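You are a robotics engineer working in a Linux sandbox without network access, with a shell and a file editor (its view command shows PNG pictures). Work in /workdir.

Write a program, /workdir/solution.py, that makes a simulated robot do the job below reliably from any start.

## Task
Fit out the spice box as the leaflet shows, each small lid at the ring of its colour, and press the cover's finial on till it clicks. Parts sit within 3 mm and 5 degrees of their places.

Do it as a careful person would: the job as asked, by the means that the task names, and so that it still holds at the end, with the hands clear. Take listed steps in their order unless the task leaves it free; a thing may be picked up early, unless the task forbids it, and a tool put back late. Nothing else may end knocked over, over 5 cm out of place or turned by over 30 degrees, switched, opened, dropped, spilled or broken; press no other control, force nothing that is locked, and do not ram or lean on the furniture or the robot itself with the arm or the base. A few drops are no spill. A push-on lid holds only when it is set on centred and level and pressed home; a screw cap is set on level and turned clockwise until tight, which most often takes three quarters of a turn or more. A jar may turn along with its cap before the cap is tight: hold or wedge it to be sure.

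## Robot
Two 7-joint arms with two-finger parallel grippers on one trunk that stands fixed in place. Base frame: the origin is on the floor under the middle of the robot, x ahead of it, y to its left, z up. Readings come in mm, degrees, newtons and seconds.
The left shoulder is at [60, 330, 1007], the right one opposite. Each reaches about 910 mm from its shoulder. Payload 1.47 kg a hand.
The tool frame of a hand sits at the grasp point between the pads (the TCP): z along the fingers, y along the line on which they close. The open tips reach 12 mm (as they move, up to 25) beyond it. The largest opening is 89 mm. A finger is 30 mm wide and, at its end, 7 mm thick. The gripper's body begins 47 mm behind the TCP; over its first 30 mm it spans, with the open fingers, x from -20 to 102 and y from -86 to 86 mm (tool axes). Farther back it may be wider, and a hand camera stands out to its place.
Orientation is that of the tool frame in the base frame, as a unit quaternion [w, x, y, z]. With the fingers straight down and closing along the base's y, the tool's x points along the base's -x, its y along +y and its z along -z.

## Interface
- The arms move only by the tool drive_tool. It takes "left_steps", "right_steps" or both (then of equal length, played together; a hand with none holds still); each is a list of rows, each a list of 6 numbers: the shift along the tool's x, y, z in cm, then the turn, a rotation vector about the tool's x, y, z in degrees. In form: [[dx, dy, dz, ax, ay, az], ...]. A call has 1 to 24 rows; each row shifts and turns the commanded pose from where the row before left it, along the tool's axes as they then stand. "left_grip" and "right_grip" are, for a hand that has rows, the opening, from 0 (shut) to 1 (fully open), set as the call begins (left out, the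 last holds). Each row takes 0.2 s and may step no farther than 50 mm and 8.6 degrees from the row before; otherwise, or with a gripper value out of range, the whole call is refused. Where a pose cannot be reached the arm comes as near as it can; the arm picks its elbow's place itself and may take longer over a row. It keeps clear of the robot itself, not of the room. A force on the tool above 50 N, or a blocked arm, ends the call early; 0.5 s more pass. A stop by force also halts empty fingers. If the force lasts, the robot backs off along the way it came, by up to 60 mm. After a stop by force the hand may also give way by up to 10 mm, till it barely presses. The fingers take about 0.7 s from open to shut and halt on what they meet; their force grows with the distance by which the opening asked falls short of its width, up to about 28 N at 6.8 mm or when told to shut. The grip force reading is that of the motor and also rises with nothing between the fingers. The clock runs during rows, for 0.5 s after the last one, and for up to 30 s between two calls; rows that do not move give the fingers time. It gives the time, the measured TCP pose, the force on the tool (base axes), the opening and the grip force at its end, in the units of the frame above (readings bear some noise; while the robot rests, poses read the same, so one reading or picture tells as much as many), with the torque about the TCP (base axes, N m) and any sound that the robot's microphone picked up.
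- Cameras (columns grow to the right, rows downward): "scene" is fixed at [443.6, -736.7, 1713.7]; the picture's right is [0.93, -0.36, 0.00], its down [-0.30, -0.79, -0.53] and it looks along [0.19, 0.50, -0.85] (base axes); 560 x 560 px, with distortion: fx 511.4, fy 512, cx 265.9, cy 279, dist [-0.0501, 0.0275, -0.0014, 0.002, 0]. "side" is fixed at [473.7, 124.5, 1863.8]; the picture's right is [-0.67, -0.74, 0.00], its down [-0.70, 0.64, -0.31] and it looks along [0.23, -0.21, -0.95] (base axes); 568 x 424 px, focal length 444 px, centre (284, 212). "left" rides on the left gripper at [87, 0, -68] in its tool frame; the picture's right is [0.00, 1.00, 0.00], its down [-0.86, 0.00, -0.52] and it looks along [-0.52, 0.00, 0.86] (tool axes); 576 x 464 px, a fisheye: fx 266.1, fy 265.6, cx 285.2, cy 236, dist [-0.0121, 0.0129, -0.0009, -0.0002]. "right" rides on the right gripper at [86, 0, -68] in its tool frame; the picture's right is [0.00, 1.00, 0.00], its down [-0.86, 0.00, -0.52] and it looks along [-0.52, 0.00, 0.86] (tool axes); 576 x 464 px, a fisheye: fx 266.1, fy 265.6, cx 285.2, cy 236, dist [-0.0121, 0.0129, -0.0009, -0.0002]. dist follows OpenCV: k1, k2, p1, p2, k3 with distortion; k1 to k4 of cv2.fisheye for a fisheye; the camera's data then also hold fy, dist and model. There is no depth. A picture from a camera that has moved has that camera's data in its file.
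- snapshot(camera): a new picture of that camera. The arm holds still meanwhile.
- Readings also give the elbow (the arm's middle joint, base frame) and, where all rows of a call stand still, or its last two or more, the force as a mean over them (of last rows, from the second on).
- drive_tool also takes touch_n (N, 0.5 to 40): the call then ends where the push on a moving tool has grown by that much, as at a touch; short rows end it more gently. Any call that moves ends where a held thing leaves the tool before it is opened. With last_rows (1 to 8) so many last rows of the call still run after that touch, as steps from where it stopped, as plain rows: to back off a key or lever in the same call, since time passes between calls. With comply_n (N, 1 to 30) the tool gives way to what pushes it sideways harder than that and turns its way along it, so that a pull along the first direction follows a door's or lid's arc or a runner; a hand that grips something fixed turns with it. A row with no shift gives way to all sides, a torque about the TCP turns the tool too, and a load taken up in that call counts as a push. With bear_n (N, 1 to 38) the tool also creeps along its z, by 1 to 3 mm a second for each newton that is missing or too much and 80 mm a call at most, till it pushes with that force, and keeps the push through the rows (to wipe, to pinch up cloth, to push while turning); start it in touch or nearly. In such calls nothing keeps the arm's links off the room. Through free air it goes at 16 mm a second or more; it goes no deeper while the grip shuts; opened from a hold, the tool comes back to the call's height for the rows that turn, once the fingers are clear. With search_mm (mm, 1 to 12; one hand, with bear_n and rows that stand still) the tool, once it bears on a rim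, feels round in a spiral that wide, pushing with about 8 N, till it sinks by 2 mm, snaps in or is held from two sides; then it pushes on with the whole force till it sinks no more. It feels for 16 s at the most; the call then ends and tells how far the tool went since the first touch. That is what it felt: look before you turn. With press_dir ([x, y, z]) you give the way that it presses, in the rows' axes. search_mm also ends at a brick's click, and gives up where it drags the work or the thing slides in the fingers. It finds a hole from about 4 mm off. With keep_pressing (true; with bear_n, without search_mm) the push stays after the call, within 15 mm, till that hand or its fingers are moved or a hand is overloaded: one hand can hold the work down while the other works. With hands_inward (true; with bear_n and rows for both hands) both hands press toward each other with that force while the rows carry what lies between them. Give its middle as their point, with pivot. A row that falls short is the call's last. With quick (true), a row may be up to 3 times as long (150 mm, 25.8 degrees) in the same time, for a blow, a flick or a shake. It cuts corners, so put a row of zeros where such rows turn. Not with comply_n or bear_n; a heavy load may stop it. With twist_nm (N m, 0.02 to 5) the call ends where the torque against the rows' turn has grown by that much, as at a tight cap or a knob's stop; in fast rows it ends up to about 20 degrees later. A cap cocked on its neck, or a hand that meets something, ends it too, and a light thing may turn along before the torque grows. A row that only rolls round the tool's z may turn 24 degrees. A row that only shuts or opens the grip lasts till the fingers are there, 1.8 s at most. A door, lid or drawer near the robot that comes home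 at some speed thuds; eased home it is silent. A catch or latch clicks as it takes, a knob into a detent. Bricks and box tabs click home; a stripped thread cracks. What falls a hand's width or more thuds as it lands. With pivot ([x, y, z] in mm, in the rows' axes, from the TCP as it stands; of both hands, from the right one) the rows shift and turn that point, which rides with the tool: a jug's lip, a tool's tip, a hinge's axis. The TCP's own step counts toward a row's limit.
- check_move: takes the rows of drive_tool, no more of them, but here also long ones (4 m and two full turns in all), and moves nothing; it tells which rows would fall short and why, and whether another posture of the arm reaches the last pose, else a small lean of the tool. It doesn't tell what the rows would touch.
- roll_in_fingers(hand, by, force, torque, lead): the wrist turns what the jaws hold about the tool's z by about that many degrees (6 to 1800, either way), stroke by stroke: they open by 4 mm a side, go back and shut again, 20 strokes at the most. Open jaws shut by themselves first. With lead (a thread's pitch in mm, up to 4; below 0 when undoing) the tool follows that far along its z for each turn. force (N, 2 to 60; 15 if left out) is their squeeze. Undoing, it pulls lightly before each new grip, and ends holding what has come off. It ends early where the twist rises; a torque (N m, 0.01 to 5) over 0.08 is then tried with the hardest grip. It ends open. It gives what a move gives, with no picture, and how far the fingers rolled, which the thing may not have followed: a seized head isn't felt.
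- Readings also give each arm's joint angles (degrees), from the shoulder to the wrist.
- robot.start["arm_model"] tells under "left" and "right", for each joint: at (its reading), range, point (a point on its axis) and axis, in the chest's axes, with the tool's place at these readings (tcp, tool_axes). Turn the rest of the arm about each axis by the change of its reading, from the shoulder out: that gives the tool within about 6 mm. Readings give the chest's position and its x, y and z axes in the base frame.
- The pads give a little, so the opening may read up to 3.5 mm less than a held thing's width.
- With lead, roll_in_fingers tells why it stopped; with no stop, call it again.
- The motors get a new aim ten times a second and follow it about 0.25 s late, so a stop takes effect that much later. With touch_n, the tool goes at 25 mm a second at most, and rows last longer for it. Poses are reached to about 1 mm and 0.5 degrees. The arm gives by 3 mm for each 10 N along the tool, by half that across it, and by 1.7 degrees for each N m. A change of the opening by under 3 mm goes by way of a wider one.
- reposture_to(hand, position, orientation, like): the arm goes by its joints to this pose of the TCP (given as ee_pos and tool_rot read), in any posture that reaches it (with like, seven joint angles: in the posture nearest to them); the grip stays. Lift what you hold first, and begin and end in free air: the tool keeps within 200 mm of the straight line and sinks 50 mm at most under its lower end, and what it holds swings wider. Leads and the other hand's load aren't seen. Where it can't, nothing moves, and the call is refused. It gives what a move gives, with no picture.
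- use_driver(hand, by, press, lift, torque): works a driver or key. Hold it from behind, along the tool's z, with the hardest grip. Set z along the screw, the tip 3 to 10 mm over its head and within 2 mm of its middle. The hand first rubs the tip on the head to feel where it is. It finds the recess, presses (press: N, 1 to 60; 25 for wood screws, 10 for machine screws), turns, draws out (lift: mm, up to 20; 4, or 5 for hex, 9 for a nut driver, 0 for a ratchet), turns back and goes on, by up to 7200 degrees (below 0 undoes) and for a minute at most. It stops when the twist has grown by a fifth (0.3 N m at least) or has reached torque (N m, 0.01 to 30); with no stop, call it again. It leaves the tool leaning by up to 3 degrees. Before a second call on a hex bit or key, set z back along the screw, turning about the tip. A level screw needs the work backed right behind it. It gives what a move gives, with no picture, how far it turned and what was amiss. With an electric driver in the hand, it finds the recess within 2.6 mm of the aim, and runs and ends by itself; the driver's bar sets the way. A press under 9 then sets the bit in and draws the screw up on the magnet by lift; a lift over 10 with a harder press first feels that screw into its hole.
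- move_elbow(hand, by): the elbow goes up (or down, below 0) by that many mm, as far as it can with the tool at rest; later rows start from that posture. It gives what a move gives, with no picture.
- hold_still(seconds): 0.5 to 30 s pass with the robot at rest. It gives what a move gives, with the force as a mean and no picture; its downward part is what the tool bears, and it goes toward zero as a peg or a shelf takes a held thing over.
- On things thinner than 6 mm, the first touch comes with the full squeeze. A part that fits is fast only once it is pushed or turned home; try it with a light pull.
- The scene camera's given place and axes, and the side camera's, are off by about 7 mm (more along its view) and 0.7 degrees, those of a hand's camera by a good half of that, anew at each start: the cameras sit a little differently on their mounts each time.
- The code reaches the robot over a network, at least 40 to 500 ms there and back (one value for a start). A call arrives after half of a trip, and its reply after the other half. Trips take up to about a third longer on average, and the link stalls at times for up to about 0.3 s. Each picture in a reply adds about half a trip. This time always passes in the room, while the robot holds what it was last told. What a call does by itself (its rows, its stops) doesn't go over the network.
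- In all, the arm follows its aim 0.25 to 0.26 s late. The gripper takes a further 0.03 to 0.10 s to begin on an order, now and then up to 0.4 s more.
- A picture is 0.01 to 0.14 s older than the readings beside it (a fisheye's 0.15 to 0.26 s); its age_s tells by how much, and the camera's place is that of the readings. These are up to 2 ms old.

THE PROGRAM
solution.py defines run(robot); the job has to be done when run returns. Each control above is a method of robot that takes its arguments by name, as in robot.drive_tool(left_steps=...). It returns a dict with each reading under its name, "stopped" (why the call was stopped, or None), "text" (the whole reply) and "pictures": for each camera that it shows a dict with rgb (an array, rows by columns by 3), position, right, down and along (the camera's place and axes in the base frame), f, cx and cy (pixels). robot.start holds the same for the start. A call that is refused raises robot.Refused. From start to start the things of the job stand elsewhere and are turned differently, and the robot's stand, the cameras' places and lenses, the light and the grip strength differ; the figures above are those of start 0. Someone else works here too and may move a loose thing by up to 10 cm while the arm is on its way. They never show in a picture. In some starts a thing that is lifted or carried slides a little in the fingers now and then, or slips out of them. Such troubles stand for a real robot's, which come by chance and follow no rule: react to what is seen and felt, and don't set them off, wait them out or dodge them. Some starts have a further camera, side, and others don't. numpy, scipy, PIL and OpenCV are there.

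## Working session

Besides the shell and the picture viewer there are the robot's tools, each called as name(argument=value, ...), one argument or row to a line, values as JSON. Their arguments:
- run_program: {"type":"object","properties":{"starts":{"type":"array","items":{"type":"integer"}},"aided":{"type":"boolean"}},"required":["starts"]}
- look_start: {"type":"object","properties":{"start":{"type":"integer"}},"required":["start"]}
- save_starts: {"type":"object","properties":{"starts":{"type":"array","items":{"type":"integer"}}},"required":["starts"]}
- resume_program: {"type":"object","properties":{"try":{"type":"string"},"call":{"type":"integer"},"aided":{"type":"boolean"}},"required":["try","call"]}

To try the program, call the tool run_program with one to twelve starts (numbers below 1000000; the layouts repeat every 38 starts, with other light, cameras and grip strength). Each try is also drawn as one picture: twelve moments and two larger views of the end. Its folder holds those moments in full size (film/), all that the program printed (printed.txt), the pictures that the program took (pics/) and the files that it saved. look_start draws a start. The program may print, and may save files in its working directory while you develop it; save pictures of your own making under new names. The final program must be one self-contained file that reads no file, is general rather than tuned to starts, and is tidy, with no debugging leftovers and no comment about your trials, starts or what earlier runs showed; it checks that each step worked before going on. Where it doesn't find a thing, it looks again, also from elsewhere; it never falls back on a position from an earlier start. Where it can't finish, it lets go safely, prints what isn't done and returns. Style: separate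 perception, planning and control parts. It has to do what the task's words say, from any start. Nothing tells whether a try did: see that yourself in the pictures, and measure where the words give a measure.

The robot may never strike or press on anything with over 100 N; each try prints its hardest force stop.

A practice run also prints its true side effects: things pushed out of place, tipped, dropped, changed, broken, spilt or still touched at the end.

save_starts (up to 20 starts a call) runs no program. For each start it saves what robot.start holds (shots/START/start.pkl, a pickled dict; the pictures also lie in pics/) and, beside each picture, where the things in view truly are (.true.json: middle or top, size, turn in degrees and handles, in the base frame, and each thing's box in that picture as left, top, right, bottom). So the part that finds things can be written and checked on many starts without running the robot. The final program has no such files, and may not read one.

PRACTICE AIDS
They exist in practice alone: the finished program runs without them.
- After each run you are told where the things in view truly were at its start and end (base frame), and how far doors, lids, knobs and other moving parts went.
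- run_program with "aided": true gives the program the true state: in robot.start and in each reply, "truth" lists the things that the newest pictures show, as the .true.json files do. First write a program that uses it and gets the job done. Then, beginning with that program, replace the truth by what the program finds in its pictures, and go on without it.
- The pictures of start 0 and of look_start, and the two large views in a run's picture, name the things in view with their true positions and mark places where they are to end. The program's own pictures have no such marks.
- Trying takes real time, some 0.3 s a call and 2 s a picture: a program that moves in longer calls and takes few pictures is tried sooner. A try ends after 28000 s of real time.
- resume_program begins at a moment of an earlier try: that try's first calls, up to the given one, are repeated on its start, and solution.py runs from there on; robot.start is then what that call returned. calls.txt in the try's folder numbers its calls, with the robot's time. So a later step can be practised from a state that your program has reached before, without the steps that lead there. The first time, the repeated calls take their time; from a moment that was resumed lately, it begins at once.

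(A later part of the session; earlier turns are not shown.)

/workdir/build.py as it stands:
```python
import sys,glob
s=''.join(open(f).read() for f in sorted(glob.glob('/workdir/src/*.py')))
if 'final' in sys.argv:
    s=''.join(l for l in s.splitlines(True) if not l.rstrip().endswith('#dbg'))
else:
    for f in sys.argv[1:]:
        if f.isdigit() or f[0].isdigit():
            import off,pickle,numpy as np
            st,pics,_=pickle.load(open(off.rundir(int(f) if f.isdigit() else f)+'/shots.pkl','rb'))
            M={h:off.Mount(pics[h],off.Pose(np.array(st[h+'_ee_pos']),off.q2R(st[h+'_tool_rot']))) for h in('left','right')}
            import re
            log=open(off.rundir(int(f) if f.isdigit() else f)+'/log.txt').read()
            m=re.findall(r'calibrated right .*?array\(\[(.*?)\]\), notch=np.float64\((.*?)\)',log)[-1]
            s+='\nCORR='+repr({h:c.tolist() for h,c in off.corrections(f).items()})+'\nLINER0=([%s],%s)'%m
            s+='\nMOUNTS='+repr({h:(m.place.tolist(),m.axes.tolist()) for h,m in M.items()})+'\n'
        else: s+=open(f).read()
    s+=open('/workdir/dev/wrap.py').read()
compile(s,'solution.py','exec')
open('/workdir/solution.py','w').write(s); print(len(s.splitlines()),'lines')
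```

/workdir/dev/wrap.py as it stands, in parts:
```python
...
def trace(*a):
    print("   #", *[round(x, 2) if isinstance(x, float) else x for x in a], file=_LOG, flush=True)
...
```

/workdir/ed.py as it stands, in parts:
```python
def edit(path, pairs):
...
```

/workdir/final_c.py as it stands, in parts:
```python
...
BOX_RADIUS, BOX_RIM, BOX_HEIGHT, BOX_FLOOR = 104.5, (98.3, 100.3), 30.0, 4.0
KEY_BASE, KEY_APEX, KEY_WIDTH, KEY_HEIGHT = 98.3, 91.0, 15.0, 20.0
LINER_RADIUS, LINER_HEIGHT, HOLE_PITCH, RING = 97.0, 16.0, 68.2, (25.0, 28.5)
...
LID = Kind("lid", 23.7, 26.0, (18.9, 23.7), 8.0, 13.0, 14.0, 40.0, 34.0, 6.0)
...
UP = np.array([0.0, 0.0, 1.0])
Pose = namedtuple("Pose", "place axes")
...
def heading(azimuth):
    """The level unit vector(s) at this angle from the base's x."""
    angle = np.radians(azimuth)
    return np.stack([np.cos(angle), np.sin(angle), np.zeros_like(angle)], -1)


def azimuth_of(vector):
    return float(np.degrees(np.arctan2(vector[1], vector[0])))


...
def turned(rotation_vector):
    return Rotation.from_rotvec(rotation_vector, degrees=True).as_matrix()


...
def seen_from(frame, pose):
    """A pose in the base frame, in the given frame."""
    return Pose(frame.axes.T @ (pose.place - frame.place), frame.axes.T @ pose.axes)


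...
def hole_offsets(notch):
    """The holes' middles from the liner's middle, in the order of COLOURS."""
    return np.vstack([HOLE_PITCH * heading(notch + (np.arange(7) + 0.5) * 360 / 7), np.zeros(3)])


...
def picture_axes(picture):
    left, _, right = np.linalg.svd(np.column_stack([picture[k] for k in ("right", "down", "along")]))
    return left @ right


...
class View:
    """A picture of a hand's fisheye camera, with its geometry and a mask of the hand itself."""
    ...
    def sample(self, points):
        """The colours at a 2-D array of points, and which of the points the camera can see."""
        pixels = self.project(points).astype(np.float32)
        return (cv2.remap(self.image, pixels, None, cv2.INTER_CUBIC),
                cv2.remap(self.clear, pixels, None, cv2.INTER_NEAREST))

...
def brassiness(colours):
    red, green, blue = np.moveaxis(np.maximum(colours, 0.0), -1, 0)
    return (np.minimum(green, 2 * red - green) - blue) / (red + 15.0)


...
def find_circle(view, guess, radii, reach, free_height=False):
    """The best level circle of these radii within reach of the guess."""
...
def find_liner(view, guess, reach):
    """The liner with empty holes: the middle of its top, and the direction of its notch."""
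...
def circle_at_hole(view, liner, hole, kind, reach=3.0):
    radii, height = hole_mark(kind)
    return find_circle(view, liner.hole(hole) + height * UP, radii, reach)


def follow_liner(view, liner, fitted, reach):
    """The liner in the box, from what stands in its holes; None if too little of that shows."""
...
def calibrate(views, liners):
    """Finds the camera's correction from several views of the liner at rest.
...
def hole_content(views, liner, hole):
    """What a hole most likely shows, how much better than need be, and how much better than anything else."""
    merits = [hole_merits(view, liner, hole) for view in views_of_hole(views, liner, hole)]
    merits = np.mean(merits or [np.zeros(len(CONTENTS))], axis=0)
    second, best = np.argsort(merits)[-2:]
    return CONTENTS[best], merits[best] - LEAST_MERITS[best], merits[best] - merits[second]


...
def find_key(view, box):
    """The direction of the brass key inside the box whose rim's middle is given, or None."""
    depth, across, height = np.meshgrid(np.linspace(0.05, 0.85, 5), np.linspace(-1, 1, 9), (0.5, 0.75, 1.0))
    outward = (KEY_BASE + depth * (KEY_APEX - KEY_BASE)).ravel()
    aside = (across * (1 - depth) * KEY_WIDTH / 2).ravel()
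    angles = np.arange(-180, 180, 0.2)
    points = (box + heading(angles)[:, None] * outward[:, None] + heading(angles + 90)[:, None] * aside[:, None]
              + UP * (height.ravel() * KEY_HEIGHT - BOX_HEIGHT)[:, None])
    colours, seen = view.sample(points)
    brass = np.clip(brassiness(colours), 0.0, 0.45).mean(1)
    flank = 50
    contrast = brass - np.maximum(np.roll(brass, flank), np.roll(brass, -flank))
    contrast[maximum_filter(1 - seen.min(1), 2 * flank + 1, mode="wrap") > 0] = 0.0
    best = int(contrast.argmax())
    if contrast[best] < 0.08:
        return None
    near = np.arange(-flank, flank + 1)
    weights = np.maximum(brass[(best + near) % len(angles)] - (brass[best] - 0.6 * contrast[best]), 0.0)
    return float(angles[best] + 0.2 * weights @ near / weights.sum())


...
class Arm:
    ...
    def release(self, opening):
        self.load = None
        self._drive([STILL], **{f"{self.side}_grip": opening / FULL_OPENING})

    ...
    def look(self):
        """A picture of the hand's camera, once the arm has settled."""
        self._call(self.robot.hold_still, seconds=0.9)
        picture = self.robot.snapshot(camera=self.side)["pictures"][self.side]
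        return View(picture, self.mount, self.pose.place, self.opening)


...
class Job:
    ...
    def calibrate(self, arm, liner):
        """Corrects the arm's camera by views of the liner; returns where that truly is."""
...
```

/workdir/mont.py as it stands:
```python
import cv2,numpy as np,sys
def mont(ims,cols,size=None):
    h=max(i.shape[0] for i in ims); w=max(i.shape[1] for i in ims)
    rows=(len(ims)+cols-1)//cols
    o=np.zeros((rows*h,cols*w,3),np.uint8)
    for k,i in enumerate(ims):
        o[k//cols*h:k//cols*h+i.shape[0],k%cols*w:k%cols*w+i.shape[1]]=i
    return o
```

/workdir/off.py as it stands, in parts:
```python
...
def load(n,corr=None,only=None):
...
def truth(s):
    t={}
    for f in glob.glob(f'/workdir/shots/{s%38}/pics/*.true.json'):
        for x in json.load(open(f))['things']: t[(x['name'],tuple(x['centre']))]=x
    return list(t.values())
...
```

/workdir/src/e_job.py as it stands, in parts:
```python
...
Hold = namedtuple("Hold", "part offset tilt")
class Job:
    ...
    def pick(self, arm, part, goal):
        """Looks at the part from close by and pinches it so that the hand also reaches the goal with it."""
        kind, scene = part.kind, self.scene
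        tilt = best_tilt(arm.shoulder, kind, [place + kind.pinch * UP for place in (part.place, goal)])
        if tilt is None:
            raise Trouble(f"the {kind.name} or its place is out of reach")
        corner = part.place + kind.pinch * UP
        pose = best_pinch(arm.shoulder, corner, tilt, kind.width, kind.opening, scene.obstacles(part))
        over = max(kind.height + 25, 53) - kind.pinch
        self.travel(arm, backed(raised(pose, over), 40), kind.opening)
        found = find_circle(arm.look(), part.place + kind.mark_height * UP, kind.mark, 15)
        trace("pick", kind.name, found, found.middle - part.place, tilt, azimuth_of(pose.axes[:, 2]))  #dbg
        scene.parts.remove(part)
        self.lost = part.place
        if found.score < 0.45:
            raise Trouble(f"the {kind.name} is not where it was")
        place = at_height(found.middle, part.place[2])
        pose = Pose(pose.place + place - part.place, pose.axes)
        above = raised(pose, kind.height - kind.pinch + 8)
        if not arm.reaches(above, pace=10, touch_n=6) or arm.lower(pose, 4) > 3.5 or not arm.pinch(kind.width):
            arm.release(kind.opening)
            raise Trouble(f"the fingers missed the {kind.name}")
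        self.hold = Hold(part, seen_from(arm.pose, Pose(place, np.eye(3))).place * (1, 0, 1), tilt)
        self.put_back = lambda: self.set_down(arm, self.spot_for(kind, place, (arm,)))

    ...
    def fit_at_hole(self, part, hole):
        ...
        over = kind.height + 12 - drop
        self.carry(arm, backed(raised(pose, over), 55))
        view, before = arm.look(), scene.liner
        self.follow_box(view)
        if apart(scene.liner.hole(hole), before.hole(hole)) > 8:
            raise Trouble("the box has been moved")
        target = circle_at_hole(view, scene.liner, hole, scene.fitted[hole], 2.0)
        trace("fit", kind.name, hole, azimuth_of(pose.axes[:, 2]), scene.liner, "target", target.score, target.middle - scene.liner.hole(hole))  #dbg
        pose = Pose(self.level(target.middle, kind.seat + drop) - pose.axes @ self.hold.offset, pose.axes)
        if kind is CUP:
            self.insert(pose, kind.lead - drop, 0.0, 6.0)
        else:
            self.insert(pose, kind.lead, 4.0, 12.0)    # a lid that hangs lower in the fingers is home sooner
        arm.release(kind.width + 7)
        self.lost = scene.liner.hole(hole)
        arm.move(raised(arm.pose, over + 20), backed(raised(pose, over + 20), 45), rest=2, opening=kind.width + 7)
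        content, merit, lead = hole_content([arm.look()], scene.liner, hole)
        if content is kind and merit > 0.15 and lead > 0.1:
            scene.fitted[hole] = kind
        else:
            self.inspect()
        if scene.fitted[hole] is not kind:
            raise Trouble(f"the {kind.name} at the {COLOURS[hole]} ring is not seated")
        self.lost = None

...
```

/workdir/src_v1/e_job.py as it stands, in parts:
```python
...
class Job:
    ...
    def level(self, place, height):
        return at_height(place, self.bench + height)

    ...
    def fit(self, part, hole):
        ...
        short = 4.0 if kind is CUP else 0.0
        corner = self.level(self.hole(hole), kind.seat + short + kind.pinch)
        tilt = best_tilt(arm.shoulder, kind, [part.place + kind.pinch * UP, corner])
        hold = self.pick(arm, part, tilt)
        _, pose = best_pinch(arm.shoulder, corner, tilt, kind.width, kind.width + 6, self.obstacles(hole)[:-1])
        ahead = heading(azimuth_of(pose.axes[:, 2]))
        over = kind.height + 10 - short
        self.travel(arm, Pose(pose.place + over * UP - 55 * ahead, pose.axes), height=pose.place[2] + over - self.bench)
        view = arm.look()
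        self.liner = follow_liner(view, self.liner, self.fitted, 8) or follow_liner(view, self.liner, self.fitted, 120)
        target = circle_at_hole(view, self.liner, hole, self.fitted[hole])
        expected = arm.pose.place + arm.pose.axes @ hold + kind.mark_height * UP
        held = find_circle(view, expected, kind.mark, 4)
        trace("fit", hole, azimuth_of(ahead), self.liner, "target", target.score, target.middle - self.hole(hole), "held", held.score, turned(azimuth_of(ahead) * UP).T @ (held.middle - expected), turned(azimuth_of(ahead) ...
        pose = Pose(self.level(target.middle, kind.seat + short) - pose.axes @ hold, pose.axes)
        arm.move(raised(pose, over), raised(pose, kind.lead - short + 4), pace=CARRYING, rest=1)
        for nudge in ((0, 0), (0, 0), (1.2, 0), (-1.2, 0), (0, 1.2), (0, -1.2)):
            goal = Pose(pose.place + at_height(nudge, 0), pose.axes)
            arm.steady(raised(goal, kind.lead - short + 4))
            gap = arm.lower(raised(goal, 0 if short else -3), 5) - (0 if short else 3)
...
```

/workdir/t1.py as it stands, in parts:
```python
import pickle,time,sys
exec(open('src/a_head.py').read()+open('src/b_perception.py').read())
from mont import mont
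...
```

View /workdir/v/a.png

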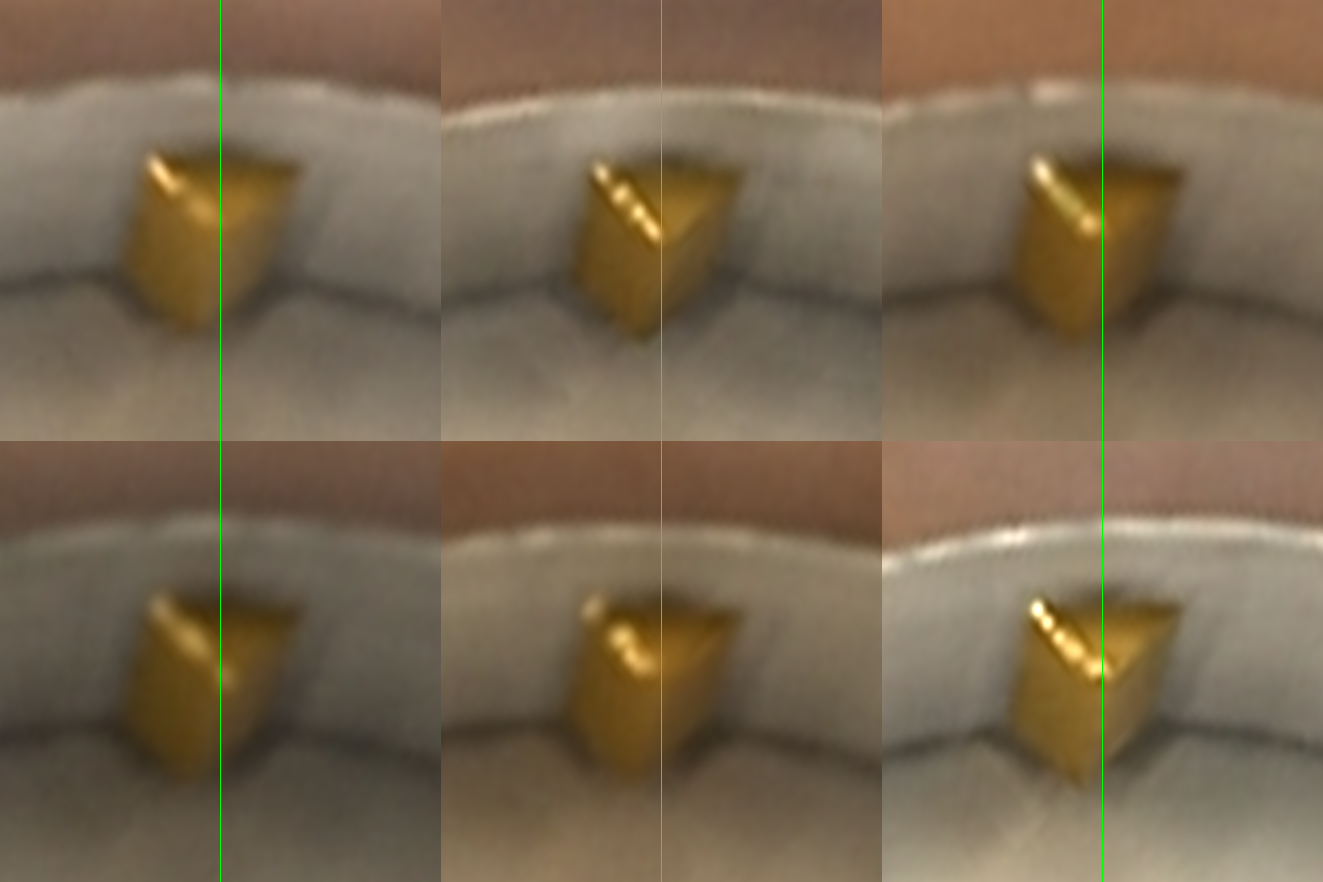

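```bash
cd /workdir && python3 - <<'E'
from ed import edit
edit('src/a_head.py',[('KEY_BASE, KEY_APEX, KEY_WIDTH, KEY_HEIGHT = 98.3, 91.0, 15.0, 20.0','KEY_WIDTH, KEY_HEIGHT = 15.0, 20.0')])
edit('src/b_perception.py',[
(('''    """The direction of the brass key inside''','''    colours, seen = view.sample(points)
    brass = np.clip(brassiness(colours), 0.0, 0.45)'''),
'''    """The direction of the brass key, by where it hides the wall of the box with its rim here; or None."""
    aside, height = np.meshgrid(np.linspace(-0.4, 0.4, 13) * KEY_WIDTH, np.linspace(0.4, 0.9, 8) * KEY_HEIGHT)
    angles = np.arange(-180, 180, 0.2)
    points = (box + BOX_RIM[0] * heading(angles)[:, None] + heading(angles + 90)[:, None] * aside.reshape(-1, 1)
              + UP * (height.reshape(-1, 1) - BOX_HEIGHT))
''')])
E
cat > plain.py <<'E'
from off import *
class _M: pass
def plain(d,side):
    m=_M(); m.place=np.array([86.5,0,-68.]); m.axes=picture_axes(dict(right=[0,1,0],down=[-.856,0,-.517],along=[-.517,0,.856])); m.correction=np.zeros(6)
    F=sorted(glob.glob(f'{d}/pics/*_{side}.png'),key=lambda f:int(os.path.basename(f).split('_')[0]))[1:]
    def get(i,o=89):
        p=json.load(open(F[i][:-3]+'json')); p['rgb']=cv2.imread(F[i])[...,::-1]
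        A=picture_axes(p)@m.axes.T
        return View(p,m,np.array(p['position'])-A@m.place,o)
    return m,get,len(F)
E
cat runs/041_start214/pics/009_left.json | head -c 600; cat > t35.py <<'E'
from plain import *
import multiprocessing as mp
old={}; exec(open('final_c.py').read(),old)
def one(d):
    cv2.setNumThreads(1)
    s=int(d.split('start')[1]); T=truth(s)
    b=[t for t in T if t['name']=='spice box'][0];l=[t for t in T if 'liner' in t['name']][0]
    m,get,n=plain(d,'left'); V=[get(i) for i in range(1,7)]
    m.correction,L,miss=calibrate(V,[find_liner(v,np.array([*l['centre'][:2],756.]),40) for v in V])
    v=get(8); c=find_circle(v,np.array([*b['centre'][:2],L.middle[2]+14]),BOX_RIM,15)
    k0,k1=old['find_key'](v,c.middle),find_key(v,c.middle)
    return [s,miss,c.score]+[np.nan if k is None else k-b['yaw']-90 for k in (k0,k1)]+[b['centre'][:2]==[770,-150] and b['yaw']==-90]
with mp.Pool(4) as p: R=np.array(p.map(one,sorted(glob.glob('runs/036*')+glob.glob('runs/037*')+glob.glob('runs/041*'))))
print(R[:,0].astype(int));print(R[:,3]);print(R[:,4]);print(R[R[:,5]>0,3:5].mean(0),R[R[:,5]>0,3:5].std(0))
E
time python3 t35.py
```

```text
[114 115 116 117 118 119 120 121 122 123 124 126 201 203 204 205 206 207 208 209 210 211 212 213 214 215 216 217 218 219 220 221 222 223 224 225]
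[0.8  0.72 0.76 0.68 0.37 0.73 0.73 0.67 0.88 0.45 0.56 0.66 0.87 1.34 0.81 1.06 0.88 0.78 0.55 0.73 1.02  nan 0.16 0.92 0.88 0.33 0.68 1.22 0.84 0.74 0.83 1.11 0.59 0.82 0.95 1.21]
[ 0.17  0.02  0.14  0.05 -0.31  0.14 -0.04  0.    0.29 -0.25 -0.11  0.04  0.2   0.73  0.13  0.41  0.09  0.07 -0.16  0.11  0.32   nan -0.41  0.22  0.28 -0.22  0.12  0.46  0.29  0.13  0.21
  0.54  0.03  0.08  0.32  0.65]
[0.77 0.11] [0.08 0.08]cat: runs/041_start214/pics/009_left.json: No such file or directory

real	2m18.025s
user	4m19.516s
sys	0m4.137s
```

```bash
cd /workdir && cat > meas.py <<'E'
from plain import *
import off; off.trace=lambda *a:None
import multiprocessing as mp
def one(d):
    cv2.setNumThreads(1)
    s=int(d.split('start')[1]); T=truth(s)
    b=[t for t in T if t['name']=='spice box'][0]
    m,get,n=plain(d,'right'); V=[get(i) for i in range(1,7)]
    g=find_liner(get(0),np.array([*b['centre'][:2],760.]),130).middle
    m.correction,L,miss=calibrate(V,[find_liner(v,g,20) for v in V])
    v=get(7); L1=follow_liner(v,L,[None]*8,8); rim=find_circle(v,L.middle+10*UP,BOX_RIM,3)
    def colourful(v):
        h=cv2.cvtColor(v.image.astype(np.uint8)[90:330,160:410],cv2.COLOR_RGB2HSV)
        return ((h[...,0]>100)&(h[...,0]<150)&(h[...,1]>90)&(h[...,2]>40)).sum()>900
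    v=next(v for v in (get(i) for i in range(n-1,0,-1)) if colourful(v))
    rim2=find_circle(v,L.middle+10*UP,BOX_RIM,3)
    P=np.array([circle_at_hole(v,L,h,LID,4).middle for h in range(8)])
    e=(P-rim2.middle-hole_offsets(b['yaw']+90))[:,:2]
    return s,(L1.middle-rim.middle)[:2],(L.middle-rim.middle)[:2],round(rim.score,2),round(L.notch-b['yaw']-90,2),e
with mp.Pool(4) as p: R=p.map(one,sorted(sum((glob.glob(f'runs/{a}*') for a in sys.argv[1:]),[])))
for r in R: print(*r[:5],'lids mean',r[5].mean(0),'max',np.linalg.norm(r[5],axis=1).max().round(1))
print('per hole',np.mean([r[5]-r[1] for r in R],axis=0).T, np.std([r[5]-r[1] for r in R],axis=0).T,sep='\n')
E
time python3 meas.py 041
```

```text
214 [ 0.34 -1.44] [-0.12 -1.44] 0.78 -0.32 lids mean [ 1.22 -1.12] max 2.7
215 [0.24 0.6 ] [0.13 0.73] 0.79 0.45 lids mean [0.58 1.24] max 2.5
216 [-0.27  0.35] [-0.25  0.32] 0.73 0.95 lids mean [ 0.12 -0.7 ] max 3.2
217 [ 0.07 -0.07] [-0.16 -0.25] 0.81 1.37 lids mean [0.86 0.36] max 2.7
218 [-0.7  -0.09] [-0.95 -0.08] 0.84 1.47 lids mean [-0.62  0.06] max 2.1
219 [ 0.88 -0.19] [ 0.78 -0.27] 0.82 0.63 lids mean [ 1.74 -0.21] max 3.0
220 [-0.09 -0.14] [-0.03 -0.1 ] 0.8 0.68 lids mean [ 1.36 -0.88] max 2.5
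221 [0.38 0.03] [0.29 0.12] 0.81 1.1 lids mean [ 1.01 -1.44] max 3.1
222 [ 0.22 -0.05] [ 0.04 -0.27] 0.8 0.57 lids mean [ 1.82 -0.23] max 2.6
223 [-0.59  0.55] [-0.61  0.4 ] 0.81 0.49 lids mean [0.9  1.12] max 2.6
224 [-0.25 -0.59] [-0.69 -0.58] 0.71 0.81 lids mean [ 0.61 -0.33] max 2.2
225 [ 0.12 -1.2 ] [ 0.06 -1.14] 0.86 1.86 lids mean [ 0.5  -0.08] max 3.1
per hole
[[ 0.43  0.09  0.28  0.75  1.43  1.65  0.83  1.05]
 [ 0.83  0.15 -0.35 -0.89 -0.57  0.4   0.61 -0.16]]
[[0.69 1.   1.17 0.78 0.58 0.76 0.84 0.58]
 [1.04 0.79 0.78 1.28 1.09 0.74 1.21 0.97]]
real	0m52.139s
user	1m39.977s
sys	0m1.002s
```

```bash
cd /workdir && python3 - <<'E'
from ed import edit
edit('src/e_job.py',[
('''        pose = Pose(self.level(target.middle, kind.seat + drop) - pose.axes @ self.hold.offset, pose.axes)
''','''        _g = arm.pose.place + arm.pose.axes @ self.hold.offset + kind.mark_height * UP; _h = find_circle(view, _g, kind.mark, 3); _A = turned(azimuth_of(pose.axes[:, 2]) * UP); _f = find_circle(view, _g, kind.mark, 3, True)  #dbg
        pose = Pose(self.level(target.middle, kind.seat + drop) - pose.axes @ self.hold.offset, pose.axes)
'''),
('''        arm.release(kind.width + 7)
''','''        _e = arm.pose.place + arm.pose.axes @ self.hold.offset - self.level(target.middle, kind.seat + drop)  #dbg
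        arm.release(kind.width + 7)
'''),
('''        content, merit, lead = hole_content([arm.look()], scene.liner, hole)
''','''        view = arm.look()
        content, merit, lead = hole_content([view], scene.liner, hole)
        trace("LAND", kind.name, hole, "held", _h.score, (_h.middle - _g) @ _A, (_f.middle - _g) @ _A, "arm", _e @ _A, "landed", (circle_at_hole(view, scene.liner, hole, kind).middle - target.middle) @ _A, "pick", self._pick)  #dbg
'''),
('''        self.hold = Hold(part, seen_from''','''        self._pick = seen_from(arm.pose, Pose(place, np.eye(3))).place[1]  #dbg
        self.hold = Hold(part, seen_from'''),
])
E
python3 build.py
```

```text
2039 lines
```

run_program(
  starts=[216,219,221,225],
  aided=true,
)

```text
start 216: the program ran to its end; ended at 934 s after 578 calls; force stops 0; side effects: none; picture: runs/042_start216/film.png
truly, at the start (base frame, mm): spice box middle [770.0, -150.0, 755.0], turned -90.0 degrees; wooden liner middle [834.0, 106.0, 748.0], turned -63.0 degrees; spice cup middle [628.0, 318.0, 758.0], turned -99.0 degrees; white cup lid middle [654.0, -363.0, 753.0], turned -84.0 degrees; spice cup middle [574.0, 178.0, 758.0], turned -69.0 degrees; red cup lid middle [590.0, -468.0, 753.0], turned -94.0 degrees; spice cup middle [570.0, 74.0, 758.0], turned -84.0 degrees; orange cup lid middle [657.0, -583.0, 753.0], turned -81.0 degrees; spice cup middle [574.0, -5.0, 758.0], turned -87.0 degrees; yellow cup lid middle [580.0, -314.0, 753.0], turned -118.0 degrees; spice cup middle [722.0, 292.0, 758.0], turned -90.0 degrees; green cup lid middle [670.0, -498.0, 753.0], turned -97.0 degrees; spice cup middle [650.0, 145.0, 758.0], turned -87.0 degrees; blue cup lid middle [570.0,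 -564.0, 753.0], turned -87.0 degrees; spice cup middle [665.0, 78.0, 758.0], turned -88.0 degrees; purple cup lid middle [589.0, -399.0, 753.0], turned -90.0 degrees
truly, at the end (base frame, mm): spice box middle [770.0, -150.0, 755.0], turned -90.0 degrees; wooden liner middle [770.0, -151.0, 752.0], turned -90.0 degrees; spice cup middle [703.0, -152.0, 762.0], turned -142.0 degrees; white cup lid middle [772.0, -151.0, 787.0], turned -67.0 degrees; spice cup middle [728.0, -98.0, 762.0], turned -96.0 degrees; red cup lid middle [832.0, -121.0, 787.0], turned -64.0 degrees; spice cup middle [786.0, -217.0, 762.0], turned -115.0 degrees; orange cup lid middle [786.0, -85.0, 787.0], turned -40.0 degrees; spice cup middle [832.0, -180.0, 762.0], turned -81.0 degrees; yellow cup lid middle [729.0, -98.0, 787.0], turned -100.0 degrees; spice cup middle [729.0, -205.0, 762.0], turned -128.0 degrees; green cup lid middle [703.0, -153.0, 787.0], turned -67.0 degrees; spice cup middle [771.0, -151.0, 762.0], turned -110.0 degrees; blue cup lid middle [729.0, -205.0, 787.0], turned -51.0 degrees; spice cup middle [786.0, -84.0, 762.0], turned -114.0 degrees; purple cup lid middle [786.0, -218.0, 787.0], turned -74.0 degrees
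real 1183 cpu 69 clock 933.6 calls 578

start 219: the program ran to its end; ended at 825 s after 516 calls; force stops 0; side effects: none; picture: runs/042_start219/film.png
truly, at the start (base frame, mm): spice box middle [770.0, -150.0, 755.0], turned -90.0 degrees; wooden liner middle [851.0, 164.0, 748.0], turned -58.0 degrees; spice cup middle [562.0, 287.0, 758.0], turned -86.0 degrees; white cup lid middle [649.0, -393.0, 753.0], turned -88.0 degrees; spice cup middle [578.0, 164.0, 758.0], turned -97.0 degrees; red cup lid middle [590.0, -483.0, 753.0], turned -97.0 degrees; spice cup middle [578.0, 78.0, 758.0], turned -85.0 degrees; orange cup lid middle [669.0, -583.0, 753.0], turned -116.0 degrees; spice cup middle [564.0, -34.0, 758.0], turned -80.0 degrees; yellow cup lid middle [598.0, -222.0, 753.0], turned -111.0 degrees; spice cup middle [669.0, 261.0, 758.0], turned -71.0 degrees; green cup lid middle [669.0, -495.0, 753.0], turned -111.0 degrees; spice cup middle [655.0, 161.0, 758.0], turned -68.0 degrees; blue cup lid middle [574.0, -592.0, 753.0], turned -69.0 degrees; spice cup middle [671.0, 83.0, 758.0], turned -73.0 degrees; purple cup lid middle [567.0, -407.0, 753.0], turned -86.0 degrees
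truly, at the end (base frame, mm): spice box middle [770.0, -150.0, 755.0], turned -90.0 degrees; wooden liner middle [770.0, -151.0, 752.0], turned -90.0 degrees; spice cup middle [702.0, -150.0, 762.0], turned -131.0 degrees; white cup lid middle [772.0, -150.0, 787.0], turned -68.0 degrees; spice cup middle [729.0, -97.0, 762.0], turned -122.0 degrees; red cup lid middle [832.0, -122.0, 787.0], turned -65.0 degrees; spice cup middle [785.0, -217.0, 762.0], turned -115.0 degrees; orange cup lid middle [787.0, -85.0, 787.0], turned -75.0 degrees; spice cup middle [831.0, -180.0, 762.0], turned -67.0 degrees; yellow cup lid middle [729.0, -97.0, 787.0], turned -103.0 degrees; spice cup middle [728.0, -203.0, 762.0], turned -104.0 degrees; green cup lid middle [703.0, -149.0, 787.0], turned -80.0 degrees; spice cup middle [771.0, -151.0, 762.0], turned -92.0 degrees; blue cup lid middle [728.0, -203.0, 787.0], turned -31.0 degrees; spice cup middle [786.0, -85.0, 762.0], turned -97.0 degrees; purple cup lid middle [784.0, -217.0, 787.0], turned -70.0 degrees
real 1063 cpu 69 clock 825.1 calls 516

start 221: the program ran to its end; ended at 2304 s after 1411 calls; force stops 0; side effects: none; picture: runs/042_start221/film.png
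truly, at the start (base frame, mm): spice box middle [744.0, -148.0, 755.0], turned -92.0 degrees; wooden liner middle [863.0, 131.0, 748.0], turned -69.0 degrees; spice cup middle [664.0, 327.0, 758.0], turned -112.0 degrees; white cup lid middle [670.0, -366.0, 753.0], turned -91.0 degrees; spice cup middle [601.0, 232.0, 758.0], turned -90.0 degrees; red cup lid middle [573.0, -485.0, 753.0], turned -89.0 degrees; spice cup middle [595.0, 114.0, 758.0], turned -102.0 degrees; orange cup lid middle [680.0, -566.0, 753.0], turned -97.0 degrees; spice cup middle [565.0, 2.0, 758.0], turned -94.0 degrees; yellow cup lid middle [575.0, -306.0, 753.0], turned -93.0 degrees; spice cup middle [681.0, 226.0, 758.0], turned -85.0 degrees; green cup lid middle [690.0, -497.0, 753.0], turned -79.0 degrees; spice cup middle [667.0, 147.0, 758.0], turned -90.0 degrees; blue cup lid middle [594.0, -600.0, 753.0], turned -66.0 degrees; spice cup middle [685.0, 67.0, 758.0], turned -82.0 degrees; purple cup lid middle [606.0, -420.0, 753.0], turned -90.0 degrees
truly, at the end (base frame, mm): spice box middle [744.0, -149.0, 755.0], turned -92.0 degrees; wooden liner middle [744.0, -150.0, 752.0], turned -92.0 degrees; spice cup middle [677.0, -148.0, 762.0], turned -146.0 degrees; white cup lid middle [744.0, -150.0, 787.0], turned -72.0 degrees; spice cup middle [701.0, -201.0, 762.0], turned -126.0 degrees; red cup lid middle [808.0, -123.0, 787.0], turned -60.0 degrees; spice cup middle [744.0, -150.0, 762.0], turned -128.0 degrees; orange cup lid middle [763.0, -83.0, 787.0], turned -26.0 degrees; spice cup middle [762.0, -83.0, 762.0], turned -116.0 degrees; yellow cup lid middle [704.0, -96.0, 787.0], turned -77.0 degrees; spice cup middle [704.0, -96.0, 762.0], turned -105.0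 degrees; green cup lid middle [677.0, -148.0, 787.0], turned -47.0 degrees; spice cup middle [758.0, -217.0, 762.0], turned 136.0 degrees; blue cup lid middle [702.0, -201.0, 787.0], turned -28.0 degrees; spice cup middle [805.0, -182.0, 762.0], turned -74.0 degrees; purple cup lid middle [759.0, -217.0, 787.0], turned -70.0 degrees
Trying again: a part has slipped out of the fingers.
Trying again: a part has slipped out of the fingers.
Trying again: a part has slipped out of the fingers.
Trying again: the lid at the orange ring is not seated.
real 2980 cpu 403 clock 2303.9 calls 1411

start 225: the program ran to its end; ended at 970 s after 564 calls; force stops 0; side effects: none; picture: runs/042_start225/film.png
truly, at the start (base frame, mm): spice box middle [811.0, -146.0, 755.0], turned -94.0 degrees; wooden liner middle [859.0, 96.0, 748.0], turned -82.0 degrees; spice cup middle [708.0, 327.0, 758.0], turned -96.0 degrees; white cup lid middle [766.0, -324.0, 753.0], turned -84.0 degrees; spice cup middle [576.0, 186.0, 758.0], turned -51.0 degrees; red cup lid middle [597.0, -476.0, 753.0], turned -83.0 degrees; spice cup middle [597.0, 99.0, 758.0], turned -96.0 degrees; orange cup lid middle [650.0, -557.0, 753.0], turned -90.0 degrees; spice cup middle [593.0, -29.0, 758.0], turned -101.0 degrees; yellow cup lid middle [581.0, -232.0, 753.0], turned -85.0 degrees; spice cup middle [730.0, 251.0, 758.0], turned -87.0 degrees; green cup lid middle [679.0, -396.0, 753.0], turned -117.0 degrees; spice cup middle [708.0, 151.0, 758.0], turned -101.0 degrees; blue cup lid middle [577.0, -579.0, 753.0], turned -99.0 degrees; spice cup middle [679.0, 72.0, 758.0], turned -77.0 degrees; purple cup lid middle [585.0, -401.0, 753.0], turned -111.0 degrees
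truly, at the end (base frame, mm): spice box middle [812.0, -146.0, 755.0], turned -94.0 degrees; wooden liner middle [811.0, -145.0, 752.0], turned -93.0 degrees; spice cup middle [743.0, -141.0, 762.0], turned -151.0 degrees; white cup lid middle [812.0, -144.0, 787.0], turned -71.0 degrees; spice cup middle [767.0, -195.0, 762.0], turned -86.0 degrees; red cup lid middle [875.0, -120.0, 787.0], turned -53.0 degrees; spice cup middle [824.0, -212.0, 762.0], turned -125.0 degrees; orange cup lid middle [832.0, -79.0, 787.0], turned -51.0 degrees; spice cup middle [872.0, -178.0, 762.0], turned -119.0 degrees; yellow cup lid middle [772.0, -90.0, 787.0], turned -77.0 degrees; spice cup middle [772.0, -90.0, 762.0], turned -111.0 degrees; green cup lid middle [744.0, -141.0, 787.0], turned -95.0 degrees; spice cup middle [812.0, -145.0, 762.0], turned -124.0 degrees; blue cup lid middle [768.0, -195.0, 787.0], turned -63.0 degrees; spice cup middle [831.0, -79.0, 762.0], turned -101.0 degrees; purple cup lid middle [824.0, -211.0, 787.0], turned -94.0 degrees
real 1235 cpu 68 clock 970.2 calls 564
```

```bash
cd /workdir && cat > land.py <<'E'
import re,sys,glob,numpy as np
np.set_printoptions(suppress=True,precision=2,linewidth=190)
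print('score | held x y | free x y z | arm x y z | landed x y | pick')
for kind in ('cup','lid'):
    A=[]
    for d in sorted(glob.glob(f'runs/{sys.argv[1]}*')):
        R=np.array([[float(x) for x in re.findall(r'-?\d+\.?\d*(?:e-?\d+)?',l)] for l in open(d+'/log.txt') if 'LAND '+kind in l])[:,[1,2,3,5,6,7,8,9,10,11,12,14]]
        print(kind,d[-3:],np.median(R,0),'sd',R.std(0)[[1,2,6,7,9,10]]); A.append(R)
    A=np.vstack(A);A=A[A[:,0]>0.4]
    for ax,(h,a,l) in {'x':(1,6,9),'y':(2,7,10)}.items():
        X=np.c_[A[:,h],A[:,a],np.ones(len(A))];c=np.linalg.lstsq(X,A[:,l],rcond=None)[0]
        print(' ',ax,len(A),'mean',A[:,l].mean().round(2),'sd',A[:,l].std().round(2),'fit',c,'rest',(A[:,l]-X@c).std().round(2))
E
python3 land.py 042; python3 meas.py 042
```

```text
score | held x y | free x y z | arm x y z | landed x y | pick
cup 216 [ 0.66 -0.1  -0.54 -0.09 -0.5  -0.66 -0.53  0.28 -0.51 -0.41  0.05 -0.08] sd [0.23 0.1  0.59 0.43 0.57 0.45]
cup 219 [ 0.67 -0.05 -0.13  0.07 -0.15  0.07 -0.2   0.15 -0.14 -0.22  0.22  0.1 ] sd [0.58 0.11 0.52 0.47 0.5  0.47]
cup 221 [ 0.69  0.04 -0.24  0.11 -0.21  0.74 -0.28 -0.04 -0.11  0.04 -0.33 -0.23] sd [0.25 0.05 0.54 0.69 0.45 0.67]
cup 225 [ 0.64 -0.21  0.15 -0.15  0.02  0.43  0.07  0.09  0.23  0.07  0.51  0.3 ] sd [0.16 0.22 0.45 0.41 0.43 0.43]
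  x 32 mean -0.17 sd 0.52 fit [0.57 0.61 0.08] rest 0.36
  y 32 mean 0.09 sd 0.55 fit [0.53 0.87 0.08] rest 0.3
lid 216 [ 0.29 -0.04 -0.69 -0.08 -0.64  0.11  1.08 -0.14  0.03  0.87 -0.39  0.38] sd [0.16 0.45 0.51 0.31 0.53 0.25]
lid 219 [ 0.3  -0.32 -0.2  -0.28 -0.22  0.02  1.25  0.07  0.17  0.89  0.18 -0.07] sd [1.12 0.59 0.37 0.5  0.76 0.42]
lid 221 [ 0.27 -0.25 -0.3  -0.32 -0.26  0.05  1.2  -0.2   0.    1.22 -0.52 -0.01] sd [0.84 0.93 0.81 0.74 0.76 0.61]
lid 225 [ 0.3  -0.04  0.09 -0.04  0.08 -0.14  0.94  0.03 -0.07  1.08  0.16  0.  ] sd [0.18 0.3  0.47 0.3  0.5  0.26]
  x 0 mean nan sd nan fit [0. 0. 0.] rest nan
  y 0 mean nan sd nan fit [0. 0. 0.] rest nan
216 [ 0.65 -0.09] [ 0.49 -0.21] 0.72 0.05 lids mean [ 0.87 -1.6 ] max 3.3
219 [ 0.71 -0.67] [ 0.7  -0.59] 0.81 -0.23 lids mean [ 0.79 -0.32] max 2.0
221 [ 0.29 -1.12] [-0.19 -0.98] 0.8 0.05 lids mean [ 0.63 -1.07] max 2.2
225 [-0.21  0.13] [-0.29  0.19] 0.86 1.0 lids mean [0.72 1.13] max 2.8
per hole
[[ 0.21  0.37  0.07  0.15  1.14  0.24  0.24  0.74]
 [-0.25  0.41 -0.32 -0.55  0.24  0.18 -0.09  0.17]]
[[0.8  0.28 0.95 0.28 0.77 1.65 0.9  0.33]
 [0.75 1.4  0.79 1.58 1.21 0.97 1.31 0.95]]/workdir/land.py:12: RuntimeWarning: Mean of empty slice.
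  print(' ',ax,len(A),'mean',A[:,l].mean().round(2),'sd',A[:,l].std().round(2),'fit',c,'rest',(A[:,l]-X@c).std().round(2))
numpy/_core/_methods.py:144: RuntimeWarning: invalid value encountered in scalar divide
  ret = ret.dtype.type(ret / rcount)
numpy/_core/_methods.py:222: RuntimeWarning: Degrees of freedom <= 0 for slice
  ret = _var(a, axis=axis, dtype=dtype, out=out, ddof=ddof,
numpy/_core/_methods.py:180: RuntimeWarning: invalid value encountered in divide
  arrmean = um.true_divide(arrmean, div, out=arrmean,
numpy/_core/_methods.py:214: RuntimeWarning: invalid value encountered in scalar divide
  ret = ret.dtype.type(ret / rcount)
```

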